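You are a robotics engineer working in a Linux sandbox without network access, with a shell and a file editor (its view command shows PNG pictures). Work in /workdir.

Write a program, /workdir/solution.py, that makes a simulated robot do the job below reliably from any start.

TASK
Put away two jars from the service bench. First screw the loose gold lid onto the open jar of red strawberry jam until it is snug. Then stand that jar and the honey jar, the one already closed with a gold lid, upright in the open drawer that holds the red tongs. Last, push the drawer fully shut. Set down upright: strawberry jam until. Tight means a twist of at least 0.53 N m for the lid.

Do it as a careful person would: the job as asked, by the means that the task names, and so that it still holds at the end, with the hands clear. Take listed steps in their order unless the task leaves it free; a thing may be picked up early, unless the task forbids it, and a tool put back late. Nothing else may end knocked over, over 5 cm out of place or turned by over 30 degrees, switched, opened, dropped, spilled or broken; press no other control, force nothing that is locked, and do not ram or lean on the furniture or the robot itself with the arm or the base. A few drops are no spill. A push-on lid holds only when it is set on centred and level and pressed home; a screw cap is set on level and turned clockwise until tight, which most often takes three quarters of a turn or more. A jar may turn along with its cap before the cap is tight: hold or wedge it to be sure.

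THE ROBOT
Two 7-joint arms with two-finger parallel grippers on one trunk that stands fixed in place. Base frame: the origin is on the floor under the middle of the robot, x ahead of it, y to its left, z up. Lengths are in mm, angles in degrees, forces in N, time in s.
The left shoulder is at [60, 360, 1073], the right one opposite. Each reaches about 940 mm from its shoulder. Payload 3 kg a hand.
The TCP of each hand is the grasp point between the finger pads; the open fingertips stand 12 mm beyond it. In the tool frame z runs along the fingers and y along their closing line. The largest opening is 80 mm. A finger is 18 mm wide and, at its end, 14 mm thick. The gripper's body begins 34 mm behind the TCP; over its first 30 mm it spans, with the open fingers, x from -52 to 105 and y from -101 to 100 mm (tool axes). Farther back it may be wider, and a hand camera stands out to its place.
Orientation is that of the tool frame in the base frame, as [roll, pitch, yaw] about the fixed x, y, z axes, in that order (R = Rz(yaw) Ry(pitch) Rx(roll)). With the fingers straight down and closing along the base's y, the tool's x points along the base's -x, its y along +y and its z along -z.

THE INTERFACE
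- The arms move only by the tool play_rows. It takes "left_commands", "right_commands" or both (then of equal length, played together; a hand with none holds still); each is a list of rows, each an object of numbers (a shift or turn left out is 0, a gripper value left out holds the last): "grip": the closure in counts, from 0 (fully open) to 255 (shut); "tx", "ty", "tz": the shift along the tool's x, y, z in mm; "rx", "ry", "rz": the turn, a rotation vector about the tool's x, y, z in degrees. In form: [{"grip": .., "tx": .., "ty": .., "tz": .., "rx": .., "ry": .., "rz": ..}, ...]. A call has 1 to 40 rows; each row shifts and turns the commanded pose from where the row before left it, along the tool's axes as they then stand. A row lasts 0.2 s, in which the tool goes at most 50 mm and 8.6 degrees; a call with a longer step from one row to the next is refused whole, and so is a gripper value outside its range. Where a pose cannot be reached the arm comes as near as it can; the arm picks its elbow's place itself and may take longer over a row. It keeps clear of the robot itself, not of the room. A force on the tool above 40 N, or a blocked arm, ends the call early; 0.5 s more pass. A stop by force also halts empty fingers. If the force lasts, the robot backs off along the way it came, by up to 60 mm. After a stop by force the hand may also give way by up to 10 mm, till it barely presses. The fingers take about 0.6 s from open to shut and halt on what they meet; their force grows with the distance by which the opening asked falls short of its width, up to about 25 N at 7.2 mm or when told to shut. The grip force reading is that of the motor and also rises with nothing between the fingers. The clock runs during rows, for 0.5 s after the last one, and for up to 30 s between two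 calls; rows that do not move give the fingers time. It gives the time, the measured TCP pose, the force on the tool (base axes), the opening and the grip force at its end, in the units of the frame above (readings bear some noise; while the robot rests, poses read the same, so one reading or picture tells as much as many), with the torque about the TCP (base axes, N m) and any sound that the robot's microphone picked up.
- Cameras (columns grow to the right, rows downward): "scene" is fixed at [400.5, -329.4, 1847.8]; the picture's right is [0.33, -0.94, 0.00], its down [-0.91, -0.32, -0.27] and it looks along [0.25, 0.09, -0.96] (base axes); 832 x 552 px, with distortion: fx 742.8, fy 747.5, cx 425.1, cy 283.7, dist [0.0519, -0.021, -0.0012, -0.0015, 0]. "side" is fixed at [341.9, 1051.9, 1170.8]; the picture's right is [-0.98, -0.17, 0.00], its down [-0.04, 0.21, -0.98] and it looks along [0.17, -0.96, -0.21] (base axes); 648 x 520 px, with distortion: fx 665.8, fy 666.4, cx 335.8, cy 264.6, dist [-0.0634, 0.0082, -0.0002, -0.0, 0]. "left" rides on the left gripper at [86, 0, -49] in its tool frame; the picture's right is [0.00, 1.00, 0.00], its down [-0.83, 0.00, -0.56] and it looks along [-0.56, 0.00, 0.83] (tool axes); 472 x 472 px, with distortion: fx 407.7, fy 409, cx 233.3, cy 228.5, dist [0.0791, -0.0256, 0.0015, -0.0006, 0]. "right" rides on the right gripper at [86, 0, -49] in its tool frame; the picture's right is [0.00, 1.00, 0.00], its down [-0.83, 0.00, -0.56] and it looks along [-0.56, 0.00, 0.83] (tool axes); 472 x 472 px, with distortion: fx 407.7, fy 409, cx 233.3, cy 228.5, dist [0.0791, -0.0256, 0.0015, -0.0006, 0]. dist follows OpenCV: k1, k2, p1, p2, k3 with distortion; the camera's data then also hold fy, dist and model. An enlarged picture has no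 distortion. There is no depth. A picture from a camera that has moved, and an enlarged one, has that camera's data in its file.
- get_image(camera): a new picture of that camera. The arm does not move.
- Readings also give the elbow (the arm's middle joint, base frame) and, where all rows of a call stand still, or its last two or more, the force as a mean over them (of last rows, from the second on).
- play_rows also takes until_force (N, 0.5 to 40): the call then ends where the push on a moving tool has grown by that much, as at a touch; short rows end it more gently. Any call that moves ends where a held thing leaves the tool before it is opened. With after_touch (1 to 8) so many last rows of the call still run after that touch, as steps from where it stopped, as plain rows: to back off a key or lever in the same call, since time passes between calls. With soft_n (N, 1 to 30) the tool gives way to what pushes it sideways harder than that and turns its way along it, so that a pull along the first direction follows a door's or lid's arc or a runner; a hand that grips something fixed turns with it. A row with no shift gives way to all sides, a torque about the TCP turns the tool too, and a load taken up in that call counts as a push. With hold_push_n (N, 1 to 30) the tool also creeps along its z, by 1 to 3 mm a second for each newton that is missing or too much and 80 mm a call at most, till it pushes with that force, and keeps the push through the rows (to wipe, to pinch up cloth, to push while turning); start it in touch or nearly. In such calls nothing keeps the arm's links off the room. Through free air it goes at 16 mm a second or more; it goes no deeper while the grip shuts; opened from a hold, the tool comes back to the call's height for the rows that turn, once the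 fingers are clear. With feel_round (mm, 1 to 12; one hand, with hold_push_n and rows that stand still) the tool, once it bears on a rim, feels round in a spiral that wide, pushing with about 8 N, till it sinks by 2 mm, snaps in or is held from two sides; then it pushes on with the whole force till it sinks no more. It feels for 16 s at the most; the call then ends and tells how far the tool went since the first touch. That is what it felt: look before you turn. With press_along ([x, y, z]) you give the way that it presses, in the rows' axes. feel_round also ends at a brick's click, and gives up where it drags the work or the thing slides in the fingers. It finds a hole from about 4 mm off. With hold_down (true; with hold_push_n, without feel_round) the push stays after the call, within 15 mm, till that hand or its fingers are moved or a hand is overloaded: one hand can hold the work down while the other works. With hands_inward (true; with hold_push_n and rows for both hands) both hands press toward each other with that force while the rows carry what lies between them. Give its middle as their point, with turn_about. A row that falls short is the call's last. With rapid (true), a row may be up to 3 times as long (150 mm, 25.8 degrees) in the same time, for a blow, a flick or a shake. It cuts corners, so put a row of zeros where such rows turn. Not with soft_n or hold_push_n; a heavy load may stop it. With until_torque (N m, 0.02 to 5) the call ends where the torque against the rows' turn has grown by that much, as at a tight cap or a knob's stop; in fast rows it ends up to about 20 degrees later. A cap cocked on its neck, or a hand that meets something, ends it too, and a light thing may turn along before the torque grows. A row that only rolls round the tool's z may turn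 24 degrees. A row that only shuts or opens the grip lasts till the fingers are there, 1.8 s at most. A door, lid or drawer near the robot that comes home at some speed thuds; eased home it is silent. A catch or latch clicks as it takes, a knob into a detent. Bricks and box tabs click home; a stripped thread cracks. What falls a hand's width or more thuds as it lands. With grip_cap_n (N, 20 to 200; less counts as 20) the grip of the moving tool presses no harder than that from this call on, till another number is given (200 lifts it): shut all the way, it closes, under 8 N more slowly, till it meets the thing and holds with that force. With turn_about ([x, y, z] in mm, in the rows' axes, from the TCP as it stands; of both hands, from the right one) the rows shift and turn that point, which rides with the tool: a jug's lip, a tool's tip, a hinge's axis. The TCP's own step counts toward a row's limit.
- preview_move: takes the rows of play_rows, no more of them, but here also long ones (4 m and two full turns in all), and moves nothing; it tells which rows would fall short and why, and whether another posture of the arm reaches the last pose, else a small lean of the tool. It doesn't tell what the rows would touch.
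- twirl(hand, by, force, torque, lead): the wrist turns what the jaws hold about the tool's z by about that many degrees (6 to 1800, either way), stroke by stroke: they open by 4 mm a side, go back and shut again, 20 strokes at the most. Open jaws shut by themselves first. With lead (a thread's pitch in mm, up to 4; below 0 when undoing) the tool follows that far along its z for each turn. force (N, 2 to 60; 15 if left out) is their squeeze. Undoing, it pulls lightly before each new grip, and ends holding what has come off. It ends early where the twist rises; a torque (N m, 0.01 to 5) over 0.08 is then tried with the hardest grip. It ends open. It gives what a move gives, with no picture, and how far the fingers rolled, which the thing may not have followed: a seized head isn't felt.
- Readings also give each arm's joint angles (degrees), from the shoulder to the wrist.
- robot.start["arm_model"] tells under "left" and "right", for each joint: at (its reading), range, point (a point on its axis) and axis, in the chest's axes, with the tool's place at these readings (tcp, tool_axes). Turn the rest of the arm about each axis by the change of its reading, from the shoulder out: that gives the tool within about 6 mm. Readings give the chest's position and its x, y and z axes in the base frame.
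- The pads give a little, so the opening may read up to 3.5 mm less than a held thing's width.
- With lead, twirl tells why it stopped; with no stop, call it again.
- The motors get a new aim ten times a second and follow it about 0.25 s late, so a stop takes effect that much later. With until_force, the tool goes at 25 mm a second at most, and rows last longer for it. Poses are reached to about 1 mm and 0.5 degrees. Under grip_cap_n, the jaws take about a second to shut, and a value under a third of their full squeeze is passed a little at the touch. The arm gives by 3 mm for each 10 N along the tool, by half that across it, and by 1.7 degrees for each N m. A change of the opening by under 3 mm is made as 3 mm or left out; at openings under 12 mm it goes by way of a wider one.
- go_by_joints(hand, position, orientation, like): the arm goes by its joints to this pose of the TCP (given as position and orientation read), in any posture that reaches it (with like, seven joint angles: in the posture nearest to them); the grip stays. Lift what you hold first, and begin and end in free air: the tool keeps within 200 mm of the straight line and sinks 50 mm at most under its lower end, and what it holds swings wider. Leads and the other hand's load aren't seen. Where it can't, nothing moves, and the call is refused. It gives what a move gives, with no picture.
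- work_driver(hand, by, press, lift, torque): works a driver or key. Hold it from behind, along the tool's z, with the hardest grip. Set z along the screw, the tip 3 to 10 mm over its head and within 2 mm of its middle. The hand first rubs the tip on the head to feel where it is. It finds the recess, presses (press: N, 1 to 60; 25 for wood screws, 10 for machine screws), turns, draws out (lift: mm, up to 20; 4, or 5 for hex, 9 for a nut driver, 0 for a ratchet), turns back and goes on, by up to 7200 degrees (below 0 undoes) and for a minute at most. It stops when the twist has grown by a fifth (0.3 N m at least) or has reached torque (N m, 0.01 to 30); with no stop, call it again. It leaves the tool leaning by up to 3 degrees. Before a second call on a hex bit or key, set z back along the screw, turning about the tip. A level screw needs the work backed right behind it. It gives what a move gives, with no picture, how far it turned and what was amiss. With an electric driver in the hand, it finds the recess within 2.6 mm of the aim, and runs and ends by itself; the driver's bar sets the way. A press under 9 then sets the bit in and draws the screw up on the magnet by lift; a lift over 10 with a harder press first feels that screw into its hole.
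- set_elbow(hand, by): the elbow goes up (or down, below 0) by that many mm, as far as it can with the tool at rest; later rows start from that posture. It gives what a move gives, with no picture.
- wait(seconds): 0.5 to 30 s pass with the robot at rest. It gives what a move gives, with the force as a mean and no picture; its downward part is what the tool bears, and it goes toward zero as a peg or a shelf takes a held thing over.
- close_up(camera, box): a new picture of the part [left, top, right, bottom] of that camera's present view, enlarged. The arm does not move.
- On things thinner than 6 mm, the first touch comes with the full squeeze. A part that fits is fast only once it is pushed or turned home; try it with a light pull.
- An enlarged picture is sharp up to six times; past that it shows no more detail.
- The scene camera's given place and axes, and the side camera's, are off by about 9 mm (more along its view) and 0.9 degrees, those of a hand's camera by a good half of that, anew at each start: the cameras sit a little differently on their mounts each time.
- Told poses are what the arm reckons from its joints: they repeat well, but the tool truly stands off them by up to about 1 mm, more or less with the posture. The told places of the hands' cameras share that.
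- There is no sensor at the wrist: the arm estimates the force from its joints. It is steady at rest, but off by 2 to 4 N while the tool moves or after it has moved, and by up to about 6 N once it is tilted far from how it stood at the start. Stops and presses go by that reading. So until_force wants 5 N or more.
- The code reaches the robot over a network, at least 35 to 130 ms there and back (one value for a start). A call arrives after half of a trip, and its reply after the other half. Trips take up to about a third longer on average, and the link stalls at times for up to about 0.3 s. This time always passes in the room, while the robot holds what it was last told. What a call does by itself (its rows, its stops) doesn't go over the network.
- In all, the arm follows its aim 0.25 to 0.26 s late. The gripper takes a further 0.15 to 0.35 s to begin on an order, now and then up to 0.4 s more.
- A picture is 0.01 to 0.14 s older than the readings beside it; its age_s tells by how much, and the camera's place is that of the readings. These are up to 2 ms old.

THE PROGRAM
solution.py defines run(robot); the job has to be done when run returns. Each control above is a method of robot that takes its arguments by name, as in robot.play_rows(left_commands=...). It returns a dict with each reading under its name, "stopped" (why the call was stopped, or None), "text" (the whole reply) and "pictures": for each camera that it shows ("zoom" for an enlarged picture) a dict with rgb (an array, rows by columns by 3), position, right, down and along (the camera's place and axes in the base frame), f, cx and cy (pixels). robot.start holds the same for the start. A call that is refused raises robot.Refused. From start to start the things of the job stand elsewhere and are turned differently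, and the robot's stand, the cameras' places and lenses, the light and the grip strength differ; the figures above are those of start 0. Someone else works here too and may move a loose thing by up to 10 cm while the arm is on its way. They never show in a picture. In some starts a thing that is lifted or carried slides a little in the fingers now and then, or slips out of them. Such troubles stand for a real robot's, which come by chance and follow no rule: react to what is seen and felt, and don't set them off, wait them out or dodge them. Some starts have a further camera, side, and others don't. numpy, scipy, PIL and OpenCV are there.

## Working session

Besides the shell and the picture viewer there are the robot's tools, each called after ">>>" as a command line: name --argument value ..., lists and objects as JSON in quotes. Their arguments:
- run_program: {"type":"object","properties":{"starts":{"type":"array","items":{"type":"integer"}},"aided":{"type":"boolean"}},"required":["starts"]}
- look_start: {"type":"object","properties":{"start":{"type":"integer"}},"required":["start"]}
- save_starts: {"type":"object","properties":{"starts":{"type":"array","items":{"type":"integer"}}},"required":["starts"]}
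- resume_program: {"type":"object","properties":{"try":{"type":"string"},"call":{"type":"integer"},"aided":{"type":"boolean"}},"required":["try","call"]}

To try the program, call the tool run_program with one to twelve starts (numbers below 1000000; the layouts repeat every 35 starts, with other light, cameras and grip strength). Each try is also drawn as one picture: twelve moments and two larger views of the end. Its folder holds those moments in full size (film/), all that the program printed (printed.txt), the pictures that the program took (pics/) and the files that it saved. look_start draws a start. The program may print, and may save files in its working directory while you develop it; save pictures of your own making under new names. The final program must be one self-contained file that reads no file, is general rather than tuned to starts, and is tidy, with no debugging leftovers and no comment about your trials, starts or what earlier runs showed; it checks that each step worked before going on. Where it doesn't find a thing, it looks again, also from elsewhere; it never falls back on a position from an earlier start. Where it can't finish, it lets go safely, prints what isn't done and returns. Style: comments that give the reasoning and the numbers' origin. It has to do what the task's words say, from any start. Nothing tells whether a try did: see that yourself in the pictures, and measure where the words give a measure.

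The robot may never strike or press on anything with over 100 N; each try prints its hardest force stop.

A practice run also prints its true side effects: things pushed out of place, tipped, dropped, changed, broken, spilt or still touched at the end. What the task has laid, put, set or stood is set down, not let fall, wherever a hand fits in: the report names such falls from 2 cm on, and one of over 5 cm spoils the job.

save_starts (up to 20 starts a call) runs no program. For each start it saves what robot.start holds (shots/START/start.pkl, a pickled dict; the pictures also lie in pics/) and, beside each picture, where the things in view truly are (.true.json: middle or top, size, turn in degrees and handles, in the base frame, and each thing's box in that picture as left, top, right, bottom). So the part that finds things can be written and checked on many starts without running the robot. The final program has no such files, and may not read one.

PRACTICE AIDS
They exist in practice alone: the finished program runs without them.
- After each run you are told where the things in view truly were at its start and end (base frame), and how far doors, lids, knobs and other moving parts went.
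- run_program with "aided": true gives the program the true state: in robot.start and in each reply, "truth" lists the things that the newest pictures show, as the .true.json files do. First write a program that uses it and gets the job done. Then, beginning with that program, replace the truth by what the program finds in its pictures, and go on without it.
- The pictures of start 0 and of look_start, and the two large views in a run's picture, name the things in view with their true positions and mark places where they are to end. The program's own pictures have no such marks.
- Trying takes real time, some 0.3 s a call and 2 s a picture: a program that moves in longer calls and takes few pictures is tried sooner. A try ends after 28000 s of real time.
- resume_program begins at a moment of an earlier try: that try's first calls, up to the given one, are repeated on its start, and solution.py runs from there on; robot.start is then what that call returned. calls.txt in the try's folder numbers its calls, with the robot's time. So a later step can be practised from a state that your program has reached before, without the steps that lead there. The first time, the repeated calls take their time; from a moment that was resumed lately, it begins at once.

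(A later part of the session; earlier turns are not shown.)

```bash
cd /workdir; ls; ls runs | tail -30; wc -l src/*.py; cat runs/012_start62/log.txt | cut -c1-220 | head -150
```

```text
dev
pics
runs
shots
solution.py
src
start0
010_start22
010_start25
010_start30
010_start4
010_start7
010_start9
011_start1
011_start11
011_start12
011_start13
011_start15
011_start16
011_start2
011_start3
011_start5
011_start6
011_start7
011_start8
012_start52
012_start53
012_start54
012_start55
012_start56
012_start58
012_start59
012_start61
012_start62
012_start63
012_start64
012_start66
   85 src/a_head.py
  279 src/b_vision.py
  223 src/c_arm.py
  150 src/d_bench.py
  414 src/e_job.py
 1151 total
     1.3 l move<rise<travel<park<clear_hands [598.1, 204.8, 1199.8] [180.0, 0.0, 180.0] F [0.0, -0.4, 0.3] Tz -0.15 op 80.1 0.0 q [11, 0, 5, 100, 0, 80, 16]  str[737, -128, 951]y147t0 hon[642, 115, 948]y51t0 lid[680, -23
     3.5 l swing<travel<park<clear_hands [299.2, 500.0, 1300.2] [-180.0, 0.1, 179.8] F [-0.1, -1.3, 2.0] Tz 0.09 op 80.1 0.1 q [-31, -46, 0, 125, 0, 101, -31]  
     5.3 r swing<travel<park<clear_hands [299.8, -499.7, 1300.5] [180.0, 0.1, 179.9] F [1.2, -0.3, 1.7] Tz -0.05 op 80.1 0.1 q [-31, -46, 0, 124, 0, 101, -30]  
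     7.9 r swing<travel<survey [419.8, -299.7, 1340.2] [179.9, -0.1, 145.0] F [1.1, -0.9, -0.7] Tz -0.07 op 80.1 0.1 q [8, -29, 0, 107, 0, 101, 44]  
  PIC 0 right survey 
     9.5 r swing<travel<survey [419.9, -300.4, 1340.2] [-179.9, 0.0, 180.0] F [0.2, 0.0, 1.0] Tz -0.19 op 80.1 0.0 q [9, -29, 0, 107, 0, 101, 9]  
  PIC 1 right survey 
    11.2 r swing<travel<survey [419.8, -299.8, 1340.0] [180.0, -0.1, -144.9] F [0.8, -0.5, -0.4] Tz -0.1 op 80.1 0.0 q [9, -29, 0, 107, 0, 101, -25]  
  PIC 2 right survey 
    13.4 r swing<travel<park<survey [299.6, -499.7, 1299.9] [179.8, 0.2, 179.9] F [1.9, -0.9, 1.0] Tz -0.13 op 80.1 0.2 q [-31, -46, 0, 125, 0, 101, -30]  
    15.9 l swing<travel<survey [419.9, 300.0, 1340.2] [179.8, -0.1, -145.1] F [1.5, -1.4, 0.0] Tz -0.11 op 80.1 0.0 q [8, -29, 0, 107, 0, 101, 44]  
  PIC 3 left survey 
    17.6 l swing<travel<survey [419.7, 299.3, 1340.4] [179.9, -0.1, 180.0] F [0.7, -0.8, 0.5] Tz -0.01 op 80.1 0.0 q [9, -29, 0, 107, 0, 101, 9]  
  PIC 4 left survey 
    19.2 l swing<travel<survey [420.5, 299.8, 1340.1] [-180.0, -0.2, 144.8] F [0.8, 0.8, -0.4] Tz 0.13 op 80.1 0.1 q [9, -29, 0, 107, 0, 101, -25]  
  PIC 5 left survey 
    21.4 l swing<travel<park<survey [299.3, 499.7, 1299.5] [179.9, 0.2, 180.0] F [1.7, -1.7, 1.3] Tz 0.05 op 80.1 0.1 q [-31, -46, 0, 125, 0, 101, -31]  
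    24.1 r swing<travel<look_in_drawer<measure_drawer<survey [475.5, -14.2, 1200.2] [179.9, -22.0, 180.0] F [0.3, -1.7, -0.8] Tz -0.17 op 80.1 0.1 q [30, 8, 4, 87, 12, 102, 35]  
    25.0 r move<travel<look_in_drawer<measure_drawer<survey [475.5, -15.7, 1130.1] [-179.9, -22.1, 180.0] F [0.9, -0.4, -0.2] Tz -0.1 op 80.1 0.0 q [30, 8, 4, 97, 11, 92, 33]  
  PIC 6 right look_in_drawer<measure_drawer<survey 
    27.2 r move<rise<travel<fetch<set_lid_on<close_jam [475.6, -15.6, 1200.1] [-179.9, -21.9, 179.9] F [-0.1, 0.1, -0.8] Tz -0.11 op 80.1 0.1 q [29, 8, 5, 87, 11, 102, 35]  
    29.6 r swing<travel<fetch<set_lid_on<close_jam [682.8, -235.5, 1199.7] [180.0, 0.1, 86.3] F [0.8, 0.4, 0.4] Tz -0.18 op 80.1 0.1 q [17, 14, -7, 81, 1, 84, 104]  
    31.3 r move<travel<fetch<set_lid_on<close_jam [683.1, -235.3, 1060.2] [180.0, 0.1, 86.4] F [-0.5, 0.5, 0.3] Tz -0.1 op 80.1 0.1 q [17, 15, -6, 99, 1, 65, 103]  
    32.1 r move<inspect<pinpoint<fetch<set_lid_on<close_jam [683.1, -235.3, 1060.5] [180.0, 0.1, 86.4] F [-0.4, 0.5, 0.1] Tz -0.09 op 80.1 0.1 q [17, 15, -6, 99, 1, 65, 103]  
  PIC 7 right sight<inspect<pinpoint<fetch<set_lid_on<close_jam 
    33.1 r move<sight<inspect<pinpoint<fetch<set_lid_on<close_jam [737.1, -238.8, 1060.5] [-179.8, -0.4, 86.0] F [1.7, -0.1, 0.5] Tz -0.14 op 80.1 0.1 q [15, 25, -6, 84, 3, 70, 102]  
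  PIC 8 right sight<inspect<pinpoint<fetch<set_lid_on<close_jam 
    35.0 r move<sight<inspect<pinpoint<fetch<set_lid_on<close_jam [628.4, -231.8, 1059.6] [179.8, 0.0, 86.4] F [1.0, 0.7, 0.6] Tz -0.2 op 80.1 0.1 q [18, 6, -6, 112, 0, 61, 105]  
  PIC 9 right sight<inspect<pinpoint<fetch<set_lid_on<close_jam 
    36.0 r move<sight<inspect<pinpoint<fetch<set_lid_on<close_jam [683.6, -235.6, 1060.6] [-179.9, 0.1, 86.4] F [-0.3, 0.1, 0.1] Tz -0.15 op 80.1 0.1 q [17, 15, -6, 99, 2, 65, 103]  
    41.6 r move<inspect<pinpoint<fetch<set_lid_on<close_jam [679.5, -231.4, 1060.8] [-180.0, -0.2, -93.7] F [0.4, 0.4, 0.6] Tz -0.19 op 80.1 0.0 q [1, 15, 11, 100, -3, 64, -72]  
  PIC 10 right sight<inspect<pinpoint<fetch<set_lid_on<close_jam 
    50.0 r feel<fetch<set_lid_on<close_jam [679.9, -231.0, 916.1] [179.9, 0.3, -93.8] F [1.2, -0.5, 1.8] Tz -0.16 op 80.1 0.1 q [2, 25, 10, 108, -5, 47, -70]  
    51.8 r close<fetch<set_lid_on<close_jam [679.8, -231.0, 916.2] [179.9, 0.2, -93.8] F [1.2, -0.5, 1.7] Tz -0.16 op 59.8 25.9 q [2, 25, 10, 108, -5, 47, -70]  lid[679, -232, 907]y-90t0
    54.7 r move<set_lid_on<close_jam [679.8, -231.8, 1059.8] [179.9, 0.3, -93.8] F [0.9, -0.8, -0.1] Tz -0.16 op 59.8 26.0 q [1, 15, 11, 100, -3, 64, -72]  lid[679, -233, 1051]y-90t0
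    57.1 r move<inspect<pinpoint<set_lid_on<close_jam [738.6, -130.5, 1079.6] [-179.7, 0.1, -145.8] F [0.2, -0.4, 0.4] Tz -0.24 op 59.8 25.8 q [13, 31, 7, 72, -4, 75, -13]  lid[737, -131, 1071]y-142t0
  PIC 11 right sight<inspect<pinpoint<set_lid_on<close_jam 
    63.0 r move<inspect<pinpoint<set_lid_on<close_jam [737.8, -127.9, 1079.1] [-179.8, 0.2, 33.2] F [2.2, 0.9, -1.4] Tz -0.01 op 59.4 25.5 q [-4, 35, 33, 71, -19, 78, -184]  lid[739, -126, 1069]y34t0
  PIC 12 right sight<inspect<pinpoint<set_lid_on<close_jam 
    64.2 r move<sight<inspect<pinpoint<set_lid_on<close_jam [767.9, -173.5, 1079.9] [179.7, -0.2, 33.8] F [0.7, 0.5, 0.3] Tz -0.14 op 59.4 25.3 q [-5, 39, 32, 65, -20, 80, -189]  lid[769, -172, 1069]y34t0
  PIC 13 right sight<inspect<pinpoint<set_lid_on<close_jam 
    65.2 r move<sight<inspect<pinpoint<set_lid_on<close_jam [738.2, -128.2, 1078.7] [-179.9, 0.0, 33.6] F [0.6, -0.6, 0.8] Tz -0.25 op 59.4 25.2 q [-4, 35, 33, 71, -19, 78, -185]  lid[739, -127, 1068]y34t0
    67.0 r move<set_lid_on<close_jam [737.8, -127.9, 1036.7] [-179.9, 0.0, 33.6] F [1.1, 0.1, 0.2] Tz -0.18 op 59.4 25.4 q [-4, 36, 33, 76, -19, 72, -184]  lid[739, -126, 1026]y34t0
  PIC 14 right set_lid_on<close_jam 
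    68.2 r move<set_lid_on<close_jam [735.7, -128.1, 1026.5] [-179.9, 0.0, 33.6] F [0.8, 0.2, 0.8] Tz -0.1 op 59.4 25.2 q [-5, 36, 33, 78, -20, 71, -184]  lid[737, -126, 1016]y34t0
    72.9 r feel<set_lid_on<close_jam [735.7, -127.6, 1013.2] [179.9, 0.0, 33.6] F [1.0, 0.6, 1.0] Tz -0.02 op 59.6 25.0 q [-5, 37, 32, 79, -20, 69, -183] STOP  the force on the tool changed by as much as was asked; the c
>> seat [-0.2  0.7  0.7]
    79.4 r spin<close_jam [736.8, -128.1, 1010.2] [179.7, 0.0, 93.8] F [-0.7, -1.6, 14.3] Tz 0.12 op 59.6 25.1 q [29, 33, -13, 80, 8, 66, 100]  str[736, -126, 951]y94t0 lid[736, -126, 1000]y94t0
    81.4 r move<tighten<close_jam [735.4, -127.8, 1023.4] [-179.9, 0.0, 93.8] F [1.1, -0.2, -5.6] Tz -0.05 op 59.6 25.2 q [29, 33, -13, 79, 8, 68, 100]  str[735, -126, 965]y94t0 lid[735, -126, 1013]y94t0
    82.4 r move<tighten<close_jam [737.7, -128.5, 1029.7] [-179.9, 0.0, 93.8] F [0.4, -0.7, -4.6] Tz -0.01 op 59.6 24.3 q [29, 33, -13, 77, 8, 69, 100]  str[737, -126, 971]y94t0 lid[737, -126, 1019]y94t0
    85.4 l swing<tighten<close_jam [540.6, 246.1, 1200.6] [170.2, 89.7, 80.2] F [-1.3, 0.3, 3.3] Tz 0.42 op 80.1 0.0 q [-6, -5, -6, 129, 82, 99, -124]  str[737, -127, 971]y94t0 lid[737, -127, 1019]y94t0
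    87.7 r move<tighten<close_jam [737.4, -128.1, 1199.8] [-179.9, 0.0, 93.8] F [0.8, -1.9, -4.5] Tz -0.18 op 59.6 24.6 q [25, 38, -13, 43, 8, 98, 102]  str[737, -126, 1141]y94t0 lid[737, -126, 1189]y94t0
    95.3 r move<tighten<close_jam [540.0, -1.4, 1199.6] [179.9, -0.2, -8.0] F [0.6, -0.9, -4.7] Tz -0.21 op 59.6 25.3 q [19, 7, 18, 91, -2, 82, -133]  str[541, -1, 1141]y-8t0 lid[541, -1, 1189]y-8t0
    97.0 l move<tighten<close_jam [539.9, 145.6, 1129.9] [179.5, 89.7, 89.4] F [-1.8, -1.2, 1.6] Tz 0.47 op 80.1 0.1 q [0, 0, 0, 133, 90, 89, -132]  
   100.4 l move<tighten<close_jam [539.9, 6.7, 1130.5] [-126.5, 90.0, 143.4] F [0.6, -0.1, 1.6] Tz 0.09 op 80.1 0.0 q [9, 3, 9, 128, 102, 75, -133]  
   102.1 l close<tighten<close_jam [540.3, 6.7, 1130.2] [-117.2, 90.0, 152.8] F [1.8, -0.7, 1.5] Tz 0.18 op 70.4 25.5 q [9, 3, 9, 128, 102, 75, -133]  str[540, -1, 1141]y-8t0
   103.0 r spin<twist<tighten<close_jam [539.7, -1.2, 1199.6] [179.9, 0.0, -10.5] F [0.4, -1.1, -5.0] Tz 0.13 op 59.6 25.1 q [19, 7, 18, 90, -2, 82, -131]  str[540, -1, 1141]y-9t1 lid[541, -1, 1189]y-10t1
   104.0 r spin<twist<tighten<close_jam [539.6, -1.0, 1199.3] [179.8, 0.0, -13.7] F [1.0, -1.4, -3.2] Tz 0.28 op 59.6 24.8 q [20, 7, 18, 90, -2, 82, -127]  lid[540, -1, 1189]y-14t1
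   105.0 r spin<twist<tighten<close_jam [539.8, -0.7, 1199.5] [179.7, 0.0, -16.5] F [1.9, -0.5, -3.8] Tz 0.3 op 59.6 25.8 q [20, 7, 18, 90, -2, 82, -125]  lid[540, -1, 1189]y-16t1
   106.0 r spin<twist<tighten<close_jam [539.6, -1.1, 1199.4] [179.8, 0.0, -20.0] F [0.4, -2.9, -4.4] Tz 0.24 op 59.6 25.4 q [20, 7, 17, 90, -2, 82, -121]  str[540, -1, 1141]y-12t0 lid[540, -1, 1189]y-20t0
   106.9 r spin<twist<tighten<close_jam [539.9, -0.7, 1199.4] [179.9, 0.1, -22.9] F [-1.8, -1.1, -3.9] Tz 0.36 op 59.4 25.4 q [20, 7, 17, 90, -2, 82, -118]  str[540, -1, 1141]y-13t0 lid[541, -1, 1189]y-22t0
   107.9 r spin<twist<tighten<close_jam [539.6, -0.4, 1199.2] [179.9, -0.1, -25.4] F [-1.8, -1.8, -4.0] Tz 0.56 op 59.4 25.6 q [20, 7, 17, 90, -2, 82, -116]  str[540, -1, 1141]y-14t0 lid[541, -1, 1189]y-25t0
   108.8 r spin<twist<tighten<close_jam [539.6, -0.3, 1199.5] [179.6, 0.0, -28.4] F [-1.6, -1.7, -5.3] Tz 0.72 op 59.4 24.9 q [20, 7, 17, 90, -2, 82, -113]  str[540, -1, 1141]y-14t1 lid[541, -1, 1189]y-28t1
>> twist 0.85 6
   109.8 l open<tighten<close_jam [539.6, 7.1, 1129.8] [99.3, 90.0, 9.4] F [-0.3, -0.1, 0.7] Tz 0.22 op 80.1 0.1 q [9, 3, 9, 128, 103, 75, -133]  str[540, -1, 1141]y-15t1 lid[541, -1, 1189]y-29t1
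   112.2 l move<tighten<close_jam [540.9, 146.0, 1130.6] [-81.8, 90.0, -171.6] F [0.1, -0.3, 0.4] Tz 0.14 op 80.1 0.0 q [0, 0, 0, 133, 90, 89, -132]  str[541, -1, 1141]y-14t0 lid[541, -1, 1189]y-28t0
   113.9 l move<tighten<close_jam [540.1, 246.0, 1199.3] [-106.9, 89.9, 162.8] F [-0.6, -0.1, 0.2] Tz 0.11 op 80.1 0.1 q [-6, -5, -6, 129, 82, 100, -124]  str[541, -1, 1141]y-15t0
   117.0 l swing<travel<park<tighten<close_jam [299.5, 500.6, 1299.9] [179.9, 0.2, -179.8] F [1.3, -0.2, 1.2] Tz -0.12 op 80.1 0.1 q [-31, -46, 0, 125, 0, 101, -30]  lid[541, -1, 1189]y-29t0
   122.0 r move<stow<<lambda> [475.5, -86.3, 1199.3] [-179.9, -0.1, 179.6] F [1.5, -0.4, -5.3] Tz -0.19 op 59.4 25.4 q [14, -12, 16, 112, 3, 79, 30]  str[474, -86, 1141]y-166t0 lid[474, -86, 1189]y180t0
   127.7 r move<lower<stow<<lambda> [475.3, -86.1, 731.7] [-179.9, -0.1, 179.6] F [0.0, 0.4, -3.7] Tz -0.05 op 59.4 25.3 q [24, 33, 6, 133, -15, 14, 44]  str[473, -86, 673]y-166t0 lid[473, -86, 721]y180t0
   131.2 r feel<lower<stow<<lambda> [474.9, -86.5, 720.3] [-179.9, -0.1, 179.7] F [-1.5, -1.0, -3.2] Tz 0.0 op 59.4 24.6 q [24, 35, 5, 132, -15, 12, 45] STOP  the force on the tool changed by as much as was asked; the co
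   132.5 r open<lower<stow<<lambda> [474.9, -86.5, 720.4] [-179.9, -0.1, 179.7] F [-1.1, -0.3, -0.5] Tz -0.02 op 80.1 0.1 q [24, 35, 5, 132, -15, 13, 45]  str[472, -89, 661]y-167t0 lid[472, -89, 710]y180t0
   134.3 r move<lower<stow<<lambda> [474.2, -86.4, 779.5] [-180.0, 0.0, 179.6] F [0.9, 0.5, -0.8] Tz -0.17 op 80.1 0.0 q [22, 25, 9, 136, -12, 19, 42]  
   135.2 r move<stow<<lambda> [474.6, -86.3, 810.3] [179.9, 0.1, 179.6] F [-0.4, -0.5, -0.2] Tz -0.12 op 80.1 0.0 q [20, 20, 11, 137, -10, 22, 41]  
  PIC 15 right stow<<lambda> 
>> stowed 4.6 0.7
   138.3 r move<rise<travel<park<fetch<stow<<lambda> [474.7, -87.3, 1200.0] [-180.0, 0.1, 179.6] F [0.2, -0.4, -1.0] Tz -0.16 op 80.1 0.1 q [17, -12, 14, 112, 3, 79, 31]  
   140.7 r swing<travel<park<fetch<stow<<lambda> [299.3, -500.0, 1299.6] [180.0, 0.1, 179.8] F [0.5, 0.4, 0.1] Tz -0.21 op 80.1 0.1 q [-31, -46, 0, 125, 0, 101, -30]  
   143.8 l swing<travel<fetch<stow<<lambda> [639.3, 113.8, 1200.2] [179.9, -0.1, 157.1] F [1.7, -0.3, 1.6] Tz 0.06 op 80.1 0.0 q [20, 13, 3, 82, 0, 84, 0]  
   146.4 l move<travel<fetch<stow<<lambda> [638.8, 111.1, 1079.6] [-179.7, 0.0, 156.6] F [-2.0, -1.1, 0.7] Tz -0.01 op 80.1 0.0 q [19, 14, 3, 98, 0, 67, 0]  
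   147.1 l move<inspect<fetch<stow<<lambda> [639.6, 113.2, 1081.1] [179.7, 0.2, 157.0] F [0.3, -1.6, 0.1] Tz -0.05 op 80.1 0.1 q [19, 13, 3, 99, -1, 67, 0]  
  PIC 16 left sight<inspect<fetch<stow<<lambda> 
   152.6 l feel<fetch<stow<<lambda> [640.6, 115.2, 994.4] [-180.0, -0.2, 156.7] F [0.9, -1.0, 0.4] Tz 0.13 op 80.1 0.1 q [19, 18, 3, 105, -1, 56, 0]  
   154.4 l close<fetch<stow<<lambda> [640.7, 115.4, 994.4] [-179.9, -0.2, 156.6] F [0.9, -0.9, 0.5] Tz 0.03 op 58.3 25.9 q [19, 18, 3, 105, -1, 56, 0]  
   156.2 l move<stow<<lambda> [640.8, 115.3, 1018.9] [179.9, 0.0, 157.1] F [0.9, 0.2, -5.1] Tz -0.04 op 58.3 25.6 q [19, 16, 3, 104, -1, 59, 0]  hon[642, 115, 973]y51t0
   158.0 l move<stow<<lambda> [521.0, 114.3, 1019.7] [-179.9, 0.2, 173.4] F [1.2, -0.2, 1.9] Tz 0.11 op 0.0 20.0 q [22, -1, 5, 127, 0, 52, 21] STOP  the held thing left the tool; the commanded pose is now the measured on
>> Trying again: the honey jar slipped out of the left hand.
   159.4 l open<clear_hands [521.1, 114.1, 1019.8] [-179.9, 0.2, 173.4] F [1.4, 0.1, 2.3] Tz 0.0 op 80.1 0.0 q [22, -1, 5, 127, 0, 53, 21]  hon[493, 141, 645]y82t90
   161.3 l move<rise<travel<park<clear_hands [520.9, 114.6, 1200.3] [180.0, 0.2, 171.9] F [1.0, -1.5, 0.4] Tz -0.26 op 80.1 0.1 q [22, -7, 5, 108, 0, 79, 19]  
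   163.6 l swing<travel<park<clear_hands [299.8, 500.3, 1300.3] [179.9, 0.0, 179.8] F [0.7, -1.4, -0.5] Tz -0.06 op 80.1 0.1 q [-31, -46, 0, 125, 0, 101, -31]  
   166.4 r swing<travel<survey [520.2, -179.7, 1339.6] [-180.0, -0.1, 145.0] F [1.8, -0.6, 0.4] Tz -0.02 op 80.1 0.0 q [18, -7, 2, 86, 0, 100, 56]  
  PIC 17 right survey 
   168.1 r swing<travel<survey [520.2, -179.5, 1339.9] [179.9, -0.2, 180.0] F [2.0, -0.2, 0.8] Tz -0.14 op 80.1 0.1 q [19, -6, 1, 86, 0, 100, 21]  
  PIC 18 right survey 
   169.8 r swing<travel<survey [520.3, -180.1, 1340.0] [179.9, -0.2, -145.0] F [1.2, -0.1, 0.7] Tz -0.26 op 80.1 0.1 q [21, -6, 0, 86, 0, 100, -13]  
  PIC 19 right survey 
   172.2 r swing<travel<park<survey [300.0, -499.7, 1299.9] [-179.9, 0.1, -179.8] F [2.2, -0.2, 0.9] Tz -0.1 op 80.1 0.0 q [-31, -46, 0, 125, 0, 101, -31]  
   175.4 l swing<travel<survey [520.2, 179.9, 1340.4] [179.8, -0.1, -145.0] F [0.3, -0.1, 1.0] Tz -0.09 op 80.1 0.1 q [19, -6, 1, 86, 0, 100, 56]  
  PIC 20 left survey 
   177.0 l swing<travel<survey [520.2, 180.0, 1340.4] [180.0, -0.2, 179.9] F [-0.2, -0.3, 0.6] Tz 0.04 op 80.1 0.0 q [20, -6, 0, 86, 0, 100, 21]  
  PIC 21 left survey 
   178.7 l swing<travel<survey [520.2, 179.8, 1340.4] [180.0, -0.2, 145.1] F [0.4, -0.2, 1.4] Tz 0.01 op 80.1 0.0 q [22, -6, 0, 86, 0, 100, -13]  
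  PIC 22 left survey 
   181.0 l swing<travel<park<survey [300.2, 500.2, 1299.8] [179.9, 0.3, -179.9] F [0.9, -0.4, 0.9] Tz 0.02 op 80.1 0.1 q [-31, -46, 0, 125, 0, 100, -30]  
>> Trying again: the honey jar was not seen.
   183.5 r swing<travel<survey [480.4, -419.7, 1340.3] [-179.9, 0.1, 145.1] F [1.5, 0.0, 0.2] Tz -0.09 op 80.1 0.1 q [-9, -19, 1, 99, 0, 100, 26]  
  PIC 23 right survey 
   185.2 r swing<travel<survey [479.9, -420.2, 1340.6] [-180.0, 0.1, -179.8] F [1.4, -0.3, 0.0] Tz -0.13 op 80.1 0.1 q [-7, -19, 0, 99, 0, 100, -8]  
  PIC 24 right survey 
   186.8 r swing<travel<survey [480.0, -420.2, 1340.4] [179.9, 0.1, -145.0] F [0.4, 0.4, 1.5] Tz -0.23 op 80.1 0.1 q [-6, -19, -1, 99, 0, 100, -42]  
  PIC 25 right survey 
   189.2 r swing<travel<park<survey [301.1, -499.9, 1299.9] [179.9, -0.1, -179.9] F [0.6, 0.8, 0.6] Tz -0.08 op 80.1 0.1 q [-31, -45, 0, 124, 0, 101, -30]  
   192.0 l swing<travel<survey [479.3, 420.7, 1340.8] [-179.9, -0.2, -145.2] F [1.6, -1.4, -0.9] Tz -0.08 op 80.1 0.1 q [-9, -19, 1, 99, 0, 100, 26]  
  PIC 26 left survey 
   193.8 l swing<travel<survey [479.3, 420.8, 1340.4] [-179.9, 0.1, 179.9] F [1.3, -0.9, 2.6] Tz 0.03 op 80.1 0.0 q [-7, -19, 0, 99, 0, 100, -8]  
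  PIC 27 left survey 
   195.5 l swing<travel<survey [479.4, 420.3, 1340.3] [-179.8, 0.0, 145.0] F [-2.1, 0.5, 0.9] Tz -0.01 op 80.1 0.0 q [-6, -19, -1, 99, 0, 100, -42]  
  PIC 28 left survey 
   197.8 l swing<travel<park<survey [300.6, 499.6, 1300.3] [179.8, -0.1, 179.9] F [0.0, -0.5, 0.3] Tz -0.09 op 80.1 0.2 q [-31, -46, 0, 124, 0, 101, -30]  
>> Trying again: the honey jar was not seen.
   201.5 r swing<travel<survey [420.3, -300.1, 1340.1] [-180.0, 0.1, 144.9] F [1.3, -1.7, 0.3] Tz -0.1 op 80.1 0.1 q [8, -29, 0, 107, 0, 101, 44]  
  PIC 29 right survey 
   203.1 r swing<travel<survey [420.0, -300.2, 1340.4] [-180.0, 0.1, -179.7] F [2.2, -0.3, 0.0] Tz -0.06 op 80.1 0.1 q [9, -29, 0, 107, 0, 101, 9]  
  PIC 30 right survey 
   204.8 r swing<travel<survey [419.9, -299.9, 1340.3] [180.0, 0.0, -144.9] F [1.0, -0.5, 0.2] Tz -0.15 op 80.1 0.0 q [9, -29, 0, 107, 0, 101, -25]  
  PIC 31 right survey 
   206.8 r swing<travel<park<survey [299.6, -500.0, 1300.1] [179.8, 0.3, 179.8] F [0.6, 0.7, 0.4] Tz -0.17 op 80.1 0.1 q [-31, -46, 0, 125, 0, 101, -30]  
   210.0 l swing<travel<survey [420.0, 300.2, 1340.4] [179.9, 0.0, -145.0] F [0.5, -0.2, 1.3] Tz 0.0 op 80.1 0.1 q [8, -29, 0, 107, 0, 101, 44]  
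  PIC 32 left survey 
   211.7 l swing<travel<survey [419.8, 299.9, 1340.2] [-180.0, -0.1, 179.8] F [0.2, -1.0, 1.7] Tz -0.12 op 80.1 0.0 q [9, -29, 0, 107, 0, 101, 9]  
  PIC 33 left survey 
   213.4 l swing<travel<survey [419.6, 300.0, 1340.1] [-180.0, -0.1, 144.9] F [0.2, -1.2, 1.2] Tz -0.04 op 80.1 0.1 q [10, -29, 0, 107, 0, 101, -25]  
  PIC 34 left survey 
   215.5 l swing<travel<park<survey [299.9, 500.3, 1299.9] [179.9, 0.2, -180.0] F [1.0, -1.0, 3.1] Tz 0.05 op 80.1 0.0 q [-31, -46, 0, 125, 0, 101, -31]  
>> Trying again: the honey jar was not seen.
   218.6 r swing<travel<survey [520.0, -180.2, 1340.3] [180.0, -0.1, 145.1] F [0.0, -0.8, 0.4] Tz -0.19 op 80.1 0.1 q [18, -7, 2, 86, 0, 100, 56]  
  PIC 35 right survey 
   220.3 r swing<travel<survey [519.8, -180.0, 1340.0] [179.9, -0.1, 179.9] F [1.1, -0.6, 0.1] Tz -0.06 op 80.1 0.0 q [20, -7, 1, 86, 0, 100, 21]  
  PIC 36 right survey 
   221.9 r swing<travel<survey [519.9, -180.2, 1340.0] [179.9, -0.2, -144.8] F [1.3, -0.1, 0.5] Tz -0.16 op 80.1 0.1 q [21, -6, 0, 86, 0, 100, -13]  
  PIC 37 right survey 
   224.3 r swing<travel<park<survey [299.9, -500.0, 1300.2] [-180.0, 0.2, -179.9] F [1.4, -0.6, -1.3] Tz -0.28 op 80.1 0.0 q [-31, -46, 0, 125, 0, 101, -31]  
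   227.1 l swing<travel<survey [520.1, 179.6, 1339.8] [-180.0, -0.1, -145.1] F [0.0, -0.5, 0.7] Tz 0.11 op 80.1 0.2 q [18, -7, 2, 86, 0, 100, 56]  
  PIC 38 left survey 
   228.8 l swing<travel<survey [519.9, 180.1, 1339.8] [-179.8, -0.2, 179.9] F [0.2, -1.5, 2.1] Tz 0.06 op 80.1 0.1 q [19, -6, 1, 86, 0, 100, 21]  
  PIC 39 left survey 
   230.4 l swing<travel<survey [519.7, 180.1, 1340.2] [-179.9, 0.2, 145.0] F [-0.8, 0.6, -0.1] Tz -0.03 op 80.1 0.0 q [21, -7, 0, 86, 0, 100, -13]  
  PIC 40 left survey 
   232.9 l swing<travel<park<survey [299.4, 500.3, 1300.2] [179.9, 0.3, 179.9] F [0.3, -0.9, 0.7] Tz 0.05 op 80.1 0.1 q [-31, -46, 0, 125, 0, 101, -31]  
>> Trying again: the honey jar was not seen.
```

```bash
cd /workdir; cat src/e_job.py
```

```text
# -------------------------------------------------------------------------- the job

SEATED = 109.0          # height of the lid's top when it rests on the start of the thread
MEETING = np.array([540.0, 0.0, 1200.0])    # midway between the arms, clear of the bench
TIGHT = 0.53            # N m, from the task
TWIST_AIM = 0.8         # TIGHT plus twice the error of the wrists' torque estimates
ATTEMPTS = 12


class Job:
    def __init__(self, robot):
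        self.robot = robot
        readings = dict(robot.start)
        self.arms = [Arm(robot, readings, name) for name in ("right", "left")]
        self.bench = Bench(self.arms)
        self.close_looks = {}   # thing -> its place as last seen from near by
        self.drawer = None
        self.tongs = None       # points that the tongs cover on the drawer's floor
        self.stowed = {}        # jar -> its place on the drawer's floor
        self.pushes = 0
        self.steps = [("screw the lid tight", self.close_jam),
                      ("stand the jam jar in the drawer", lambda: self.stow("jam jar")),
                      ("stand the honey jar in the drawer", lambda: self.stow("honey jar")),
                      ("push the drawer shut", self.shut_drawer)]

    def run(self):
        """Work through the steps.  After any trouble, start from a fresh look at the bench."""
        for attempt in range(ATTEMPTS):
            try:
                self.clear_hands()
                if len(self.stowed) < 2:
                    self.survey(attempt)
                while self.steps:
                    self.steps[0][1]()
                    self.steps.pop(0)
                break
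            except (Trouble, self.robot.Refused) as trouble:
                print(f"Trying again: {trouble}.")
        try:
            self.clear_hands()
        except (Trouble, self.robot.Refused) as trouble:
            print(f"Could not draw back: {trouble}.")
        if self.steps:
            print("Not done: " + "; ".join(words for words, _ in self.steps) + ".")

    def clear_hands(self):
        """Put down whatever is held and stand both arms aside."""
        for arm in self.arms:
            if arm.load:
                self.put_down(arm, self.bench.places[arm.load])
            elif arm.read("opening") < 75:
                arm.open()
        # The arm that reaches furthest across leaves first.
        for arm in sorted(self.arms, key=lambda arm: arm.side * arm.position[1], reverse=True):
            arm.park()

    def other_arm(self, arm):
        return next(other for other in self.arms if other is not arm)

    # ---- looking

    def survey(self, attempt):
        """Find the drawer and the things, from a different stand at each attempt."""
        ahead, aside = ((420, 300), (520, 180), (480, 420))[attempt % 3]
        views = []
        for arm in self.arms:
            pictures = []
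            for heading in (-35, 0, 35):
                arm.travel(np.array([ahead, -arm.side * aside, 1340.0]), (arm.side * heading, 0, 0))
                pictures.append(arm.picture())
            if arm.camera_error is None:
                arm.camera_error = mounting_error(pictures, arm.position, arm.axes)
            views += [View(picture, arm.camera_error) for picture in pictures]
            arm.park()
        if self.drawer is None:
            self.measure_drawer(guess_drawer(views))
        self.find_things(views)

    def look_in_drawer(self, arm, drawer):
        # Leaning back by 22 degrees turns the camera's slanted view almost straight down.
        self.other_arm(arm).park()
        arm.travel(drawer.point(90, 0, 1130), (drawer.bearing, -22, 0))
        return arm.look()

    def measure_drawer(self, guess):
        if guess is None:
            raise Trouble("the red tongs were not seen")
        arm = min(self.arms, key=lambda arm: apart(arm.shoulder, guess.origin))
        view = self.look_in_drawer(arm, guess)
        drawer = drawer_fit(view, guess)
        if drawer is None:
            raise Trouble("no open drawer was seen round the tongs")
        self.drawer, self.tongs = drawer, tongs_points(view)
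        self.bench.spots = [drawer.point(drawer.edge + depth, left, BENCH_Z)
                            for depth in range(48, 190, 20)
                            for left in range(-800, int(BENCH_END) - 55, 20)]

    def find_things(self, views):
        bench = self.bench
        lids, mouths, capped = (agreed_places(views, shape, self.drawer)
                                for shape in (LID, OPEN_JAM, HONEY))
        # After a mishap the lid may be on or off its jar, whatever was meant.
        if bench.places and not self.stowed:
            if lids and mouths and len(capped) < 2:
                bench.note_lid_off()
            elif len(capped) >= 2 and not lids:
                bench.note_lid_on()
        if self.stowed:
            seen = {"honey jar": capped}
        elif "lid" in bench.shapes:
            seen = {"lid": lids, "jam jar": mouths, "honey jar": capped}
        else:
            # Shut, the jars look alike from above; each is the one nearer its last place.
            capped = sorted(capped[:2], key=lambda place: apart(place, bench.places["jam jar"])
                            - apart(place, bench.places["honey jar"]))
            seen = {"jam jar": capped[:1], "honey jar": capped[1:]}
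        for name, places in seen.items():
            if not places:
                raise Trouble(f"the {name} was not seen")
        for name, places in seen.items():
            # A close look is worth more than a distant one that may only be a little off.
            close = self.close_looks.get(name, places[0])
            bench.places[name] = close if apart(close, places[0]) < 40 else places[0]

    def sight(self, arm, name):
        """Look for a thing near its known place, and note where it stands now."""
        known, start = self.bench.places[name], arm.position
        looks = []
        # A lamp mirrored in a lid or in the jam bleaches it; a step aside gets rid of that.
        for aside in (0, 55, -55):
            if aside:
                arm.move(arm.drawn_in(start + aside * arm.axes[:, 1], arm.angles), within=8)
            found = [(place, score) for place, score in sightings(arm.look(), self.bench.shapes[name])
                     if score > 0.5 and apart(place, known) < 130]
            if found:
                looks.append(min(found, key=lambda look: apart(look[0], known)))
                if looks[-1][1] > 0.7:
                    break
        if aside:
            arm.move(start)
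        if not looks:
            self.close_looks.pop(name, None)
            raise Trouble(f"the {name} is no longer where it was")
        place, _ = max(looks, key=lambda look: look[1])
        self.bench.places[name] = self.close_looks[name] = place
        return place

    def viewpoint(self, arm, name, angles):
        """A pose from which the hand sees a thing closely, with the fingers above all else."""
        grip = self.bench.grip(name, self.bench.places[name], angles)
        position = grip - 70 * attitude(*angles)[:, 2]
        return arm.drawn_in(at_height(position, 1060 if angles[1] or name == "lid" else 1080), angles)

    def inspect(self, arm, name, angles):
        """Sight a thing from its viewpoint, following it if it stands off its known place."""
        for _ in range(3):
            known = self.bench.places[name]
            arm.move(self.viewpoint(arm, name, angles), angles)
            if apart(self.sight(arm, name), known) < 20:
                return self.bench.places[name]
        raise Trouble(f"the {name} does not stay in its place")

    def pinpoint(self, arm, name, angles):
        """Sight a thing from opposite sides, so that the camera's errors cancel."""
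        first = self.inspect(arm, name, arm.opposite(angles))
        second = self.inspect(arm, name, angles)
        if apart(first, second) > 8:
            raise Trouble(f"the {name} has been moved")
        self.bench.places[name] = (first + second) / 2

    # ---- handling

    def fetch(self, arm, name, angles, exactly=False):
        """Go to a thing, look at it closely, come in along the fingers and grip it."""
        bench = self.bench
        self.other_arm(arm).park()
        first = arm.opposite(angles) if exactly else angles
        arm.travel(self.viewpoint(arm, name, first), first)
        (self.pinpoint if exactly else self.inspect)(arm, name, angles)
        if not bench.can_grasp(name, arm, bench.places[name], angles, slack=15):
            raise Trouble(f"the {name} stands awkwardly")
        grip = arm.drawn_in(bench.grip(name, bench.places[name], angles), angles)
        if angles[1]:
            arm.move(grip - 60 * attitude(*angles)[:, 2], step=15)
        if arm.feel(grip):
            raise Trouble(f"the {arm.name} hand met something on its way to the {name}")
        if abs(arm.close() - bench.shapes[name].width) > 5:
            raise Trouble(f"the {name} was missed")
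        arm.load = name

    def lower(self, arm, position):
        """Lower the load till it stands, expected with the TCP at this position; let go."""
        arm.move(position + 14 * UP, step=20)
        if not arm.feel(position - 8 * UP, step=1.2):
            raise Trouble(f"nothing was felt under the {arm.load}")
        arm.open()
        arm.move(arm.position - 60 * arm.axes[:, 2], step=15, within=8)

    def put_down(self, arm, spot):
        """Set the load down on the bench."""
        name, angles = arm.load, (arm.bearing_to(spot), *arm.angles[1:])
        grip = self.bench.grip(name, spot, angles)
        height = max(arm.position[2], grip[2] + CARRY)
        arm.move(arm.drawn_in(at_height(arm.position, height), arm.angles), step=10)
        arm.move(arm.drawn_in(at_height(grip, height), angles), angles)
        self.lower(arm, grip)
        self.bench.places[name] = self.close_looks[name] = spot

    def make_handy(self, names):
        """Rearrange the bench till an arm that reaches the drawer can work on these things;
        give that arm."""
        arms = [arm for arm in self.arms if self.berth(arm) is not None]
        for _ in range(6):
            plans = [(shifts, arm) for arm in arms
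                     if (shifts := self.bench.plan(names, arm)) is not None]
            if not plans:
                break
            shifts, arm = min(plans, key=lambda plan: (len(plan[0]), sum(
                apart(plan[1].shoulder, self.bench.places[name]) for name in names)))
            if not shifts:
                return arm
            name, mover, angles, spot = shifts[0]
            self.fetch(mover, name, angles)
            self.put_down(mover, spot)
        raise Trouble(f"there is no way to get at the {' and '.join(names)}")

    # ---- the lid

    def close_jam(self):
        bench = self.bench
        arm = self.make_handy([name for name in ("jam jar", "lid") if name in bench.shapes])
        wound_up = arm.wound_up(bench.places["jam jar"])
        if "lid" in bench.shapes:
            self.set_lid_on(arm, wound_up)
        else:
            self.fetch(arm, "jam jar", wound_up, exactly=True)
        # Pressed onto the bench, the jar stays behind till the lid has run down the thread.
        if arm.spin(STROKE, 10, hold_push_n=12) < STROKE - 60:
            raise Trouble("the lid could not be run down")
        self.tighten(arm)

    def set_lid_on(self, arm, angles):
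        bench = self.bench
        self.fetch(arm, "lid", bench.grasps("lid", arm)[0], exactly=True)
        arm.move(arm.drawn_in(at_height(arm.position, 1060)), step=15)
        self.pinpoint(arm, "jam jar", angles)
        if not bench.can_grasp("jam jar", arm, bench.places["jam jar"], angles, slack=15):
            raise Trouble("the jam jar stands awkwardly")
        seat = bench.places["jam jar"] + SEATED * UP
        arm.move(seat + 28 * UP, step=12)
        seat += arm.position - held_lid_fit(arm.look(), arm.position)
        arm.move(seat + 14 * UP, step=6, within=0.7)
        if not arm.feel(seat - 8 * UP, step=1.0):
            raise Trouble("the lid did not meet the jar")
        # A lid that is off centre by more than its play lands on the rim, 7 mm too high.
        print("seat", np.round(arm.position - seat, 1))
        if arm.position[2] > seat[2] + 3.5:
            arm.check_load(arm.play([{}] * 4, hold_push_n=8, feel_round=5))
            print("seat", np.round(arm.position - seat, 1))
        if arm.position[2] > seat[2] + 3.5:
            raise Trouble("the lid did not go onto the neck")
        bench.note_lid_on()
        arm.load = "jam jar"

    def tighten(self, arm):
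        """Lift the jar by its lid into the other hand, and twist."""
        holder = self.other_arm(arm)
        arm.move(arm.position + 20 * UP, step=5)
        # The holder comes in level from its own side, its camera underneath, and takes
        # the glass near its foot with the middle of the pads.
        inward = np.array([0.0, holder.side, 0.0])
        hold = MEETING - 70 * UP - 6 * inward
        beside = hold - 140 * inward
        aside = beside - 100 * inward + 70 * UP
        holder.swing(aside, (holder.side * 90, 89.9, 0), LEVEL_POSTURE)
        try:
            arm.move(arm.drawn_in(at_height(arm.position, MEETING[2])))
            arm.move(MEETING, (arm.bearing_to(MEETING), 0, arm.side * 45 + 90))
            holder.move(beside)
            holder.move(hold, step=12)
            if holder.close() < JAR_RADIUS:
                self.bench.note_lid_off()
                self.bench.places["lid"], arm.load = self.close_looks["lid"], "lid"
                raise Trouble("the jar did not come along with its lid")
            twist = self.twist(arm, holder)
        finally:
            holder.open()
            if apart(holder.position, aside) > 50:
                holder.move(beside, step=20)
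                holder.move(aside)
            holder.park()
        if twist < TIGHT + 0.1:
            raise Trouble("the lid did not come tight")

    def twist(self, arm, holder):
        """Turn the lid in small steps till it is tight; give the highest torque reached."""
        def torque():
            # Both wrists bear the same twist, and their errors are independent.
            return (arm.read("wrist_torque")[2] - holder.read("wrist_torque")[2]) / 2

        # The glass may turn in the holder till it wedges, so a pause in the rise is no end.
        slack, highest = torque(), 0.0
        for step in range(70):
            arm.spin(3, 1.5)
            highest = max(highest, torque() - slack)
            if highest > TWIST_AIM:
                break
        print("twist", round(highest, 2), step)
        return highest

    # ---- the drawer

    def berth(self, arm):
        """The roomiest place on the drawer's floor that the arm reaches, or None."""
        drawer, rated = self.drawer, []
        # The wrist passes the worktop's edge at 100 mm, and the open hand the side walls.
        for depth in range(70, int(drawer.edge) - 100, 4):
            for left in range(-140, 141, 10):
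                place = drawer.point(depth, left, FLOOR_Z)
                to_tongs = np.linalg.norm(self.tongs[:, :2] - place[:2], axis=1).min(initial=np.inf)
                room = min(depth - WALL_DEPTH, to_tongs) - JAR_RADIUS
                # The open fingers need 62 mm beside the jar, and the other jar's lid 31.
                if (room > 8 and arm.stretch(place + 100 * UP) < EASY_STRETCH
                        and all(apart(place, other) > 115 for other in self.stowed.values())):
                    rated.append((min(room, 18) - apart(place, arm.shoulder) / 100, tuple(place)))
        return np.array(max(rated)[1]) if rated else None

    def stow(self, name):
        bench, drawer = self.bench, self.drawer
        if name not in self.stowed:
            arm = next((arm for arm in self.arms if arm.load == name), None)
            if arm is None:
                arm = self.make_handy([name])
                self.fetch(arm, name, bench.grasps(name, arm)[0])
                arm.move(arm.position + CARRY * UP, step=8)
            place = self.berth(arm)
            # The camera faces the robot: on the other side it would hit the worktop.
            bearing = arm.bearing_to(place)
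            angles = (bearing, 0, drawer.bearing - bearing)
            if arm.position[2] < 1130 and bench.others(name):
                arm.move(arm.drawn_in(at_height(arm.position, 1130)))
            arm.move(at_height(place, arm.position[2]), angles)
            try:
                self.lower(arm, bench.grip(name, place))
            finally:
                if not arm.load:
                    self.stowed[name] = place
                    del bench.places[name]
            arm.move(arm.position + 30 * UP)
            if self.stands_in_drawer(name, arm.look()):
                return
        arm = min(self.arms, key=lambda arm: apart(arm.shoulder, drawer.origin))
        if not self.stands_in_drawer(name, self.look_in_drawer(arm, drawer)):
            raise Trouble(f"the {name} is not seen standing in the drawer")

    def stands_in_drawer(self, name, view):
        """Whether the jar's lid shows level and at its full height over the drawer's floor."""
        shape = self.bench.shapes[name]
        sunk = shape._replace(top=shape.top + FLOOR_Z - BENCH_Z)
        place, score = lid_fit(view, sunk, self.stowed[name], 40)
        print("stowed", round(apart(place, self.stowed[name]), 1), round(score, 2))
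        if score > 0.4:
            self.stowed[name] = at_height(place, FLOOR_Z)
        return score > 0.4

    def shut_drawer(self):
        """Push the drawer half way by its panel, then home by its handle."""
        drawer = self.drawer
        touch = HANDLE_DEPTH - 17       # the bar's radius and half a leaning finger
        home = touch + drawer.edge + OVERHANG
        # For the last stretch the hand leans, so that the wrist clears the worktop.
        upright, tilted, leaning = ((drawer.bearing, lean, 0) for lean in (0, 12, 28))
        # So low down, an arm works best about 520 mm from its shoulder; much nearer, it
        # folds up.  If one way fails, the next best is taken.
        ways = [(arm, left) for arm in self.arms for left in (-60, 0, 60)
                if arm.stretch(drawer.point(home, left, HANDLE_Z), leaning) < EASY_STRETCH]
        if not ways:
            raise Trouble("the drawer's handle is out of reach")
        ways.sort(key=lambda way: abs(apart(drawer.point(0, way[1], 0), way[0].shoulder) - 520))
        arm, left = ways[self.pushes % len(ways)]
        self.pushes += 1
        self.other_arm(arm).park()

        def push(depth, z, angles, step, force):
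            return arm.go(drawer.point(depth, left, z), angles, step, until_force=force)

        # With the drawer far out, a hand as low as the handle would meet the robot's body.
        # Runners and catch take up to 25 N.
        upper = PANEL_Z - 10
        half_way = drawer.edge - 90     # keeps the upright wrist off the worktop's edge
        arm.travel(drawer.point(-30, left, 800), upright)
        arm.close()
        arm.move(drawer.point(-30, left, upper), step=20)
        try:
            if push(half_way - 9, upper, upright, 6, 33):
                raise Trouble("the drawer sticks")
            before = half_way + touch - 20
            arm.move(drawer.point(before, left, upper), tilted, step=20)
            arm.move(drawer.point(before, left, HANDLE_Z), step=15)
            push(before + 60, HANDLE_Z, leaning, 6, 33)
            push(home - 15, HANDLE_Z, leaning, 6, 33)
            met = push(home + 20, HANDLE_Z, leaning, 1, 25)
            short = home - drawer.local(arm.position)[0]
            print("short", round(short, 1), met is not None)
        finally:
            # Back out from under the worktop before anything else moves the arm.
            depth = min(drawer.local(arm.position)[0] - 10, home - 120)
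            arm.move(drawer.point(depth, left, arm.position[2] + 10), step=15, within=15)
        if not met or short > 12:
            raise Trouble("the drawer did not go home")


def run(robot):
    Job(robot).run()
```

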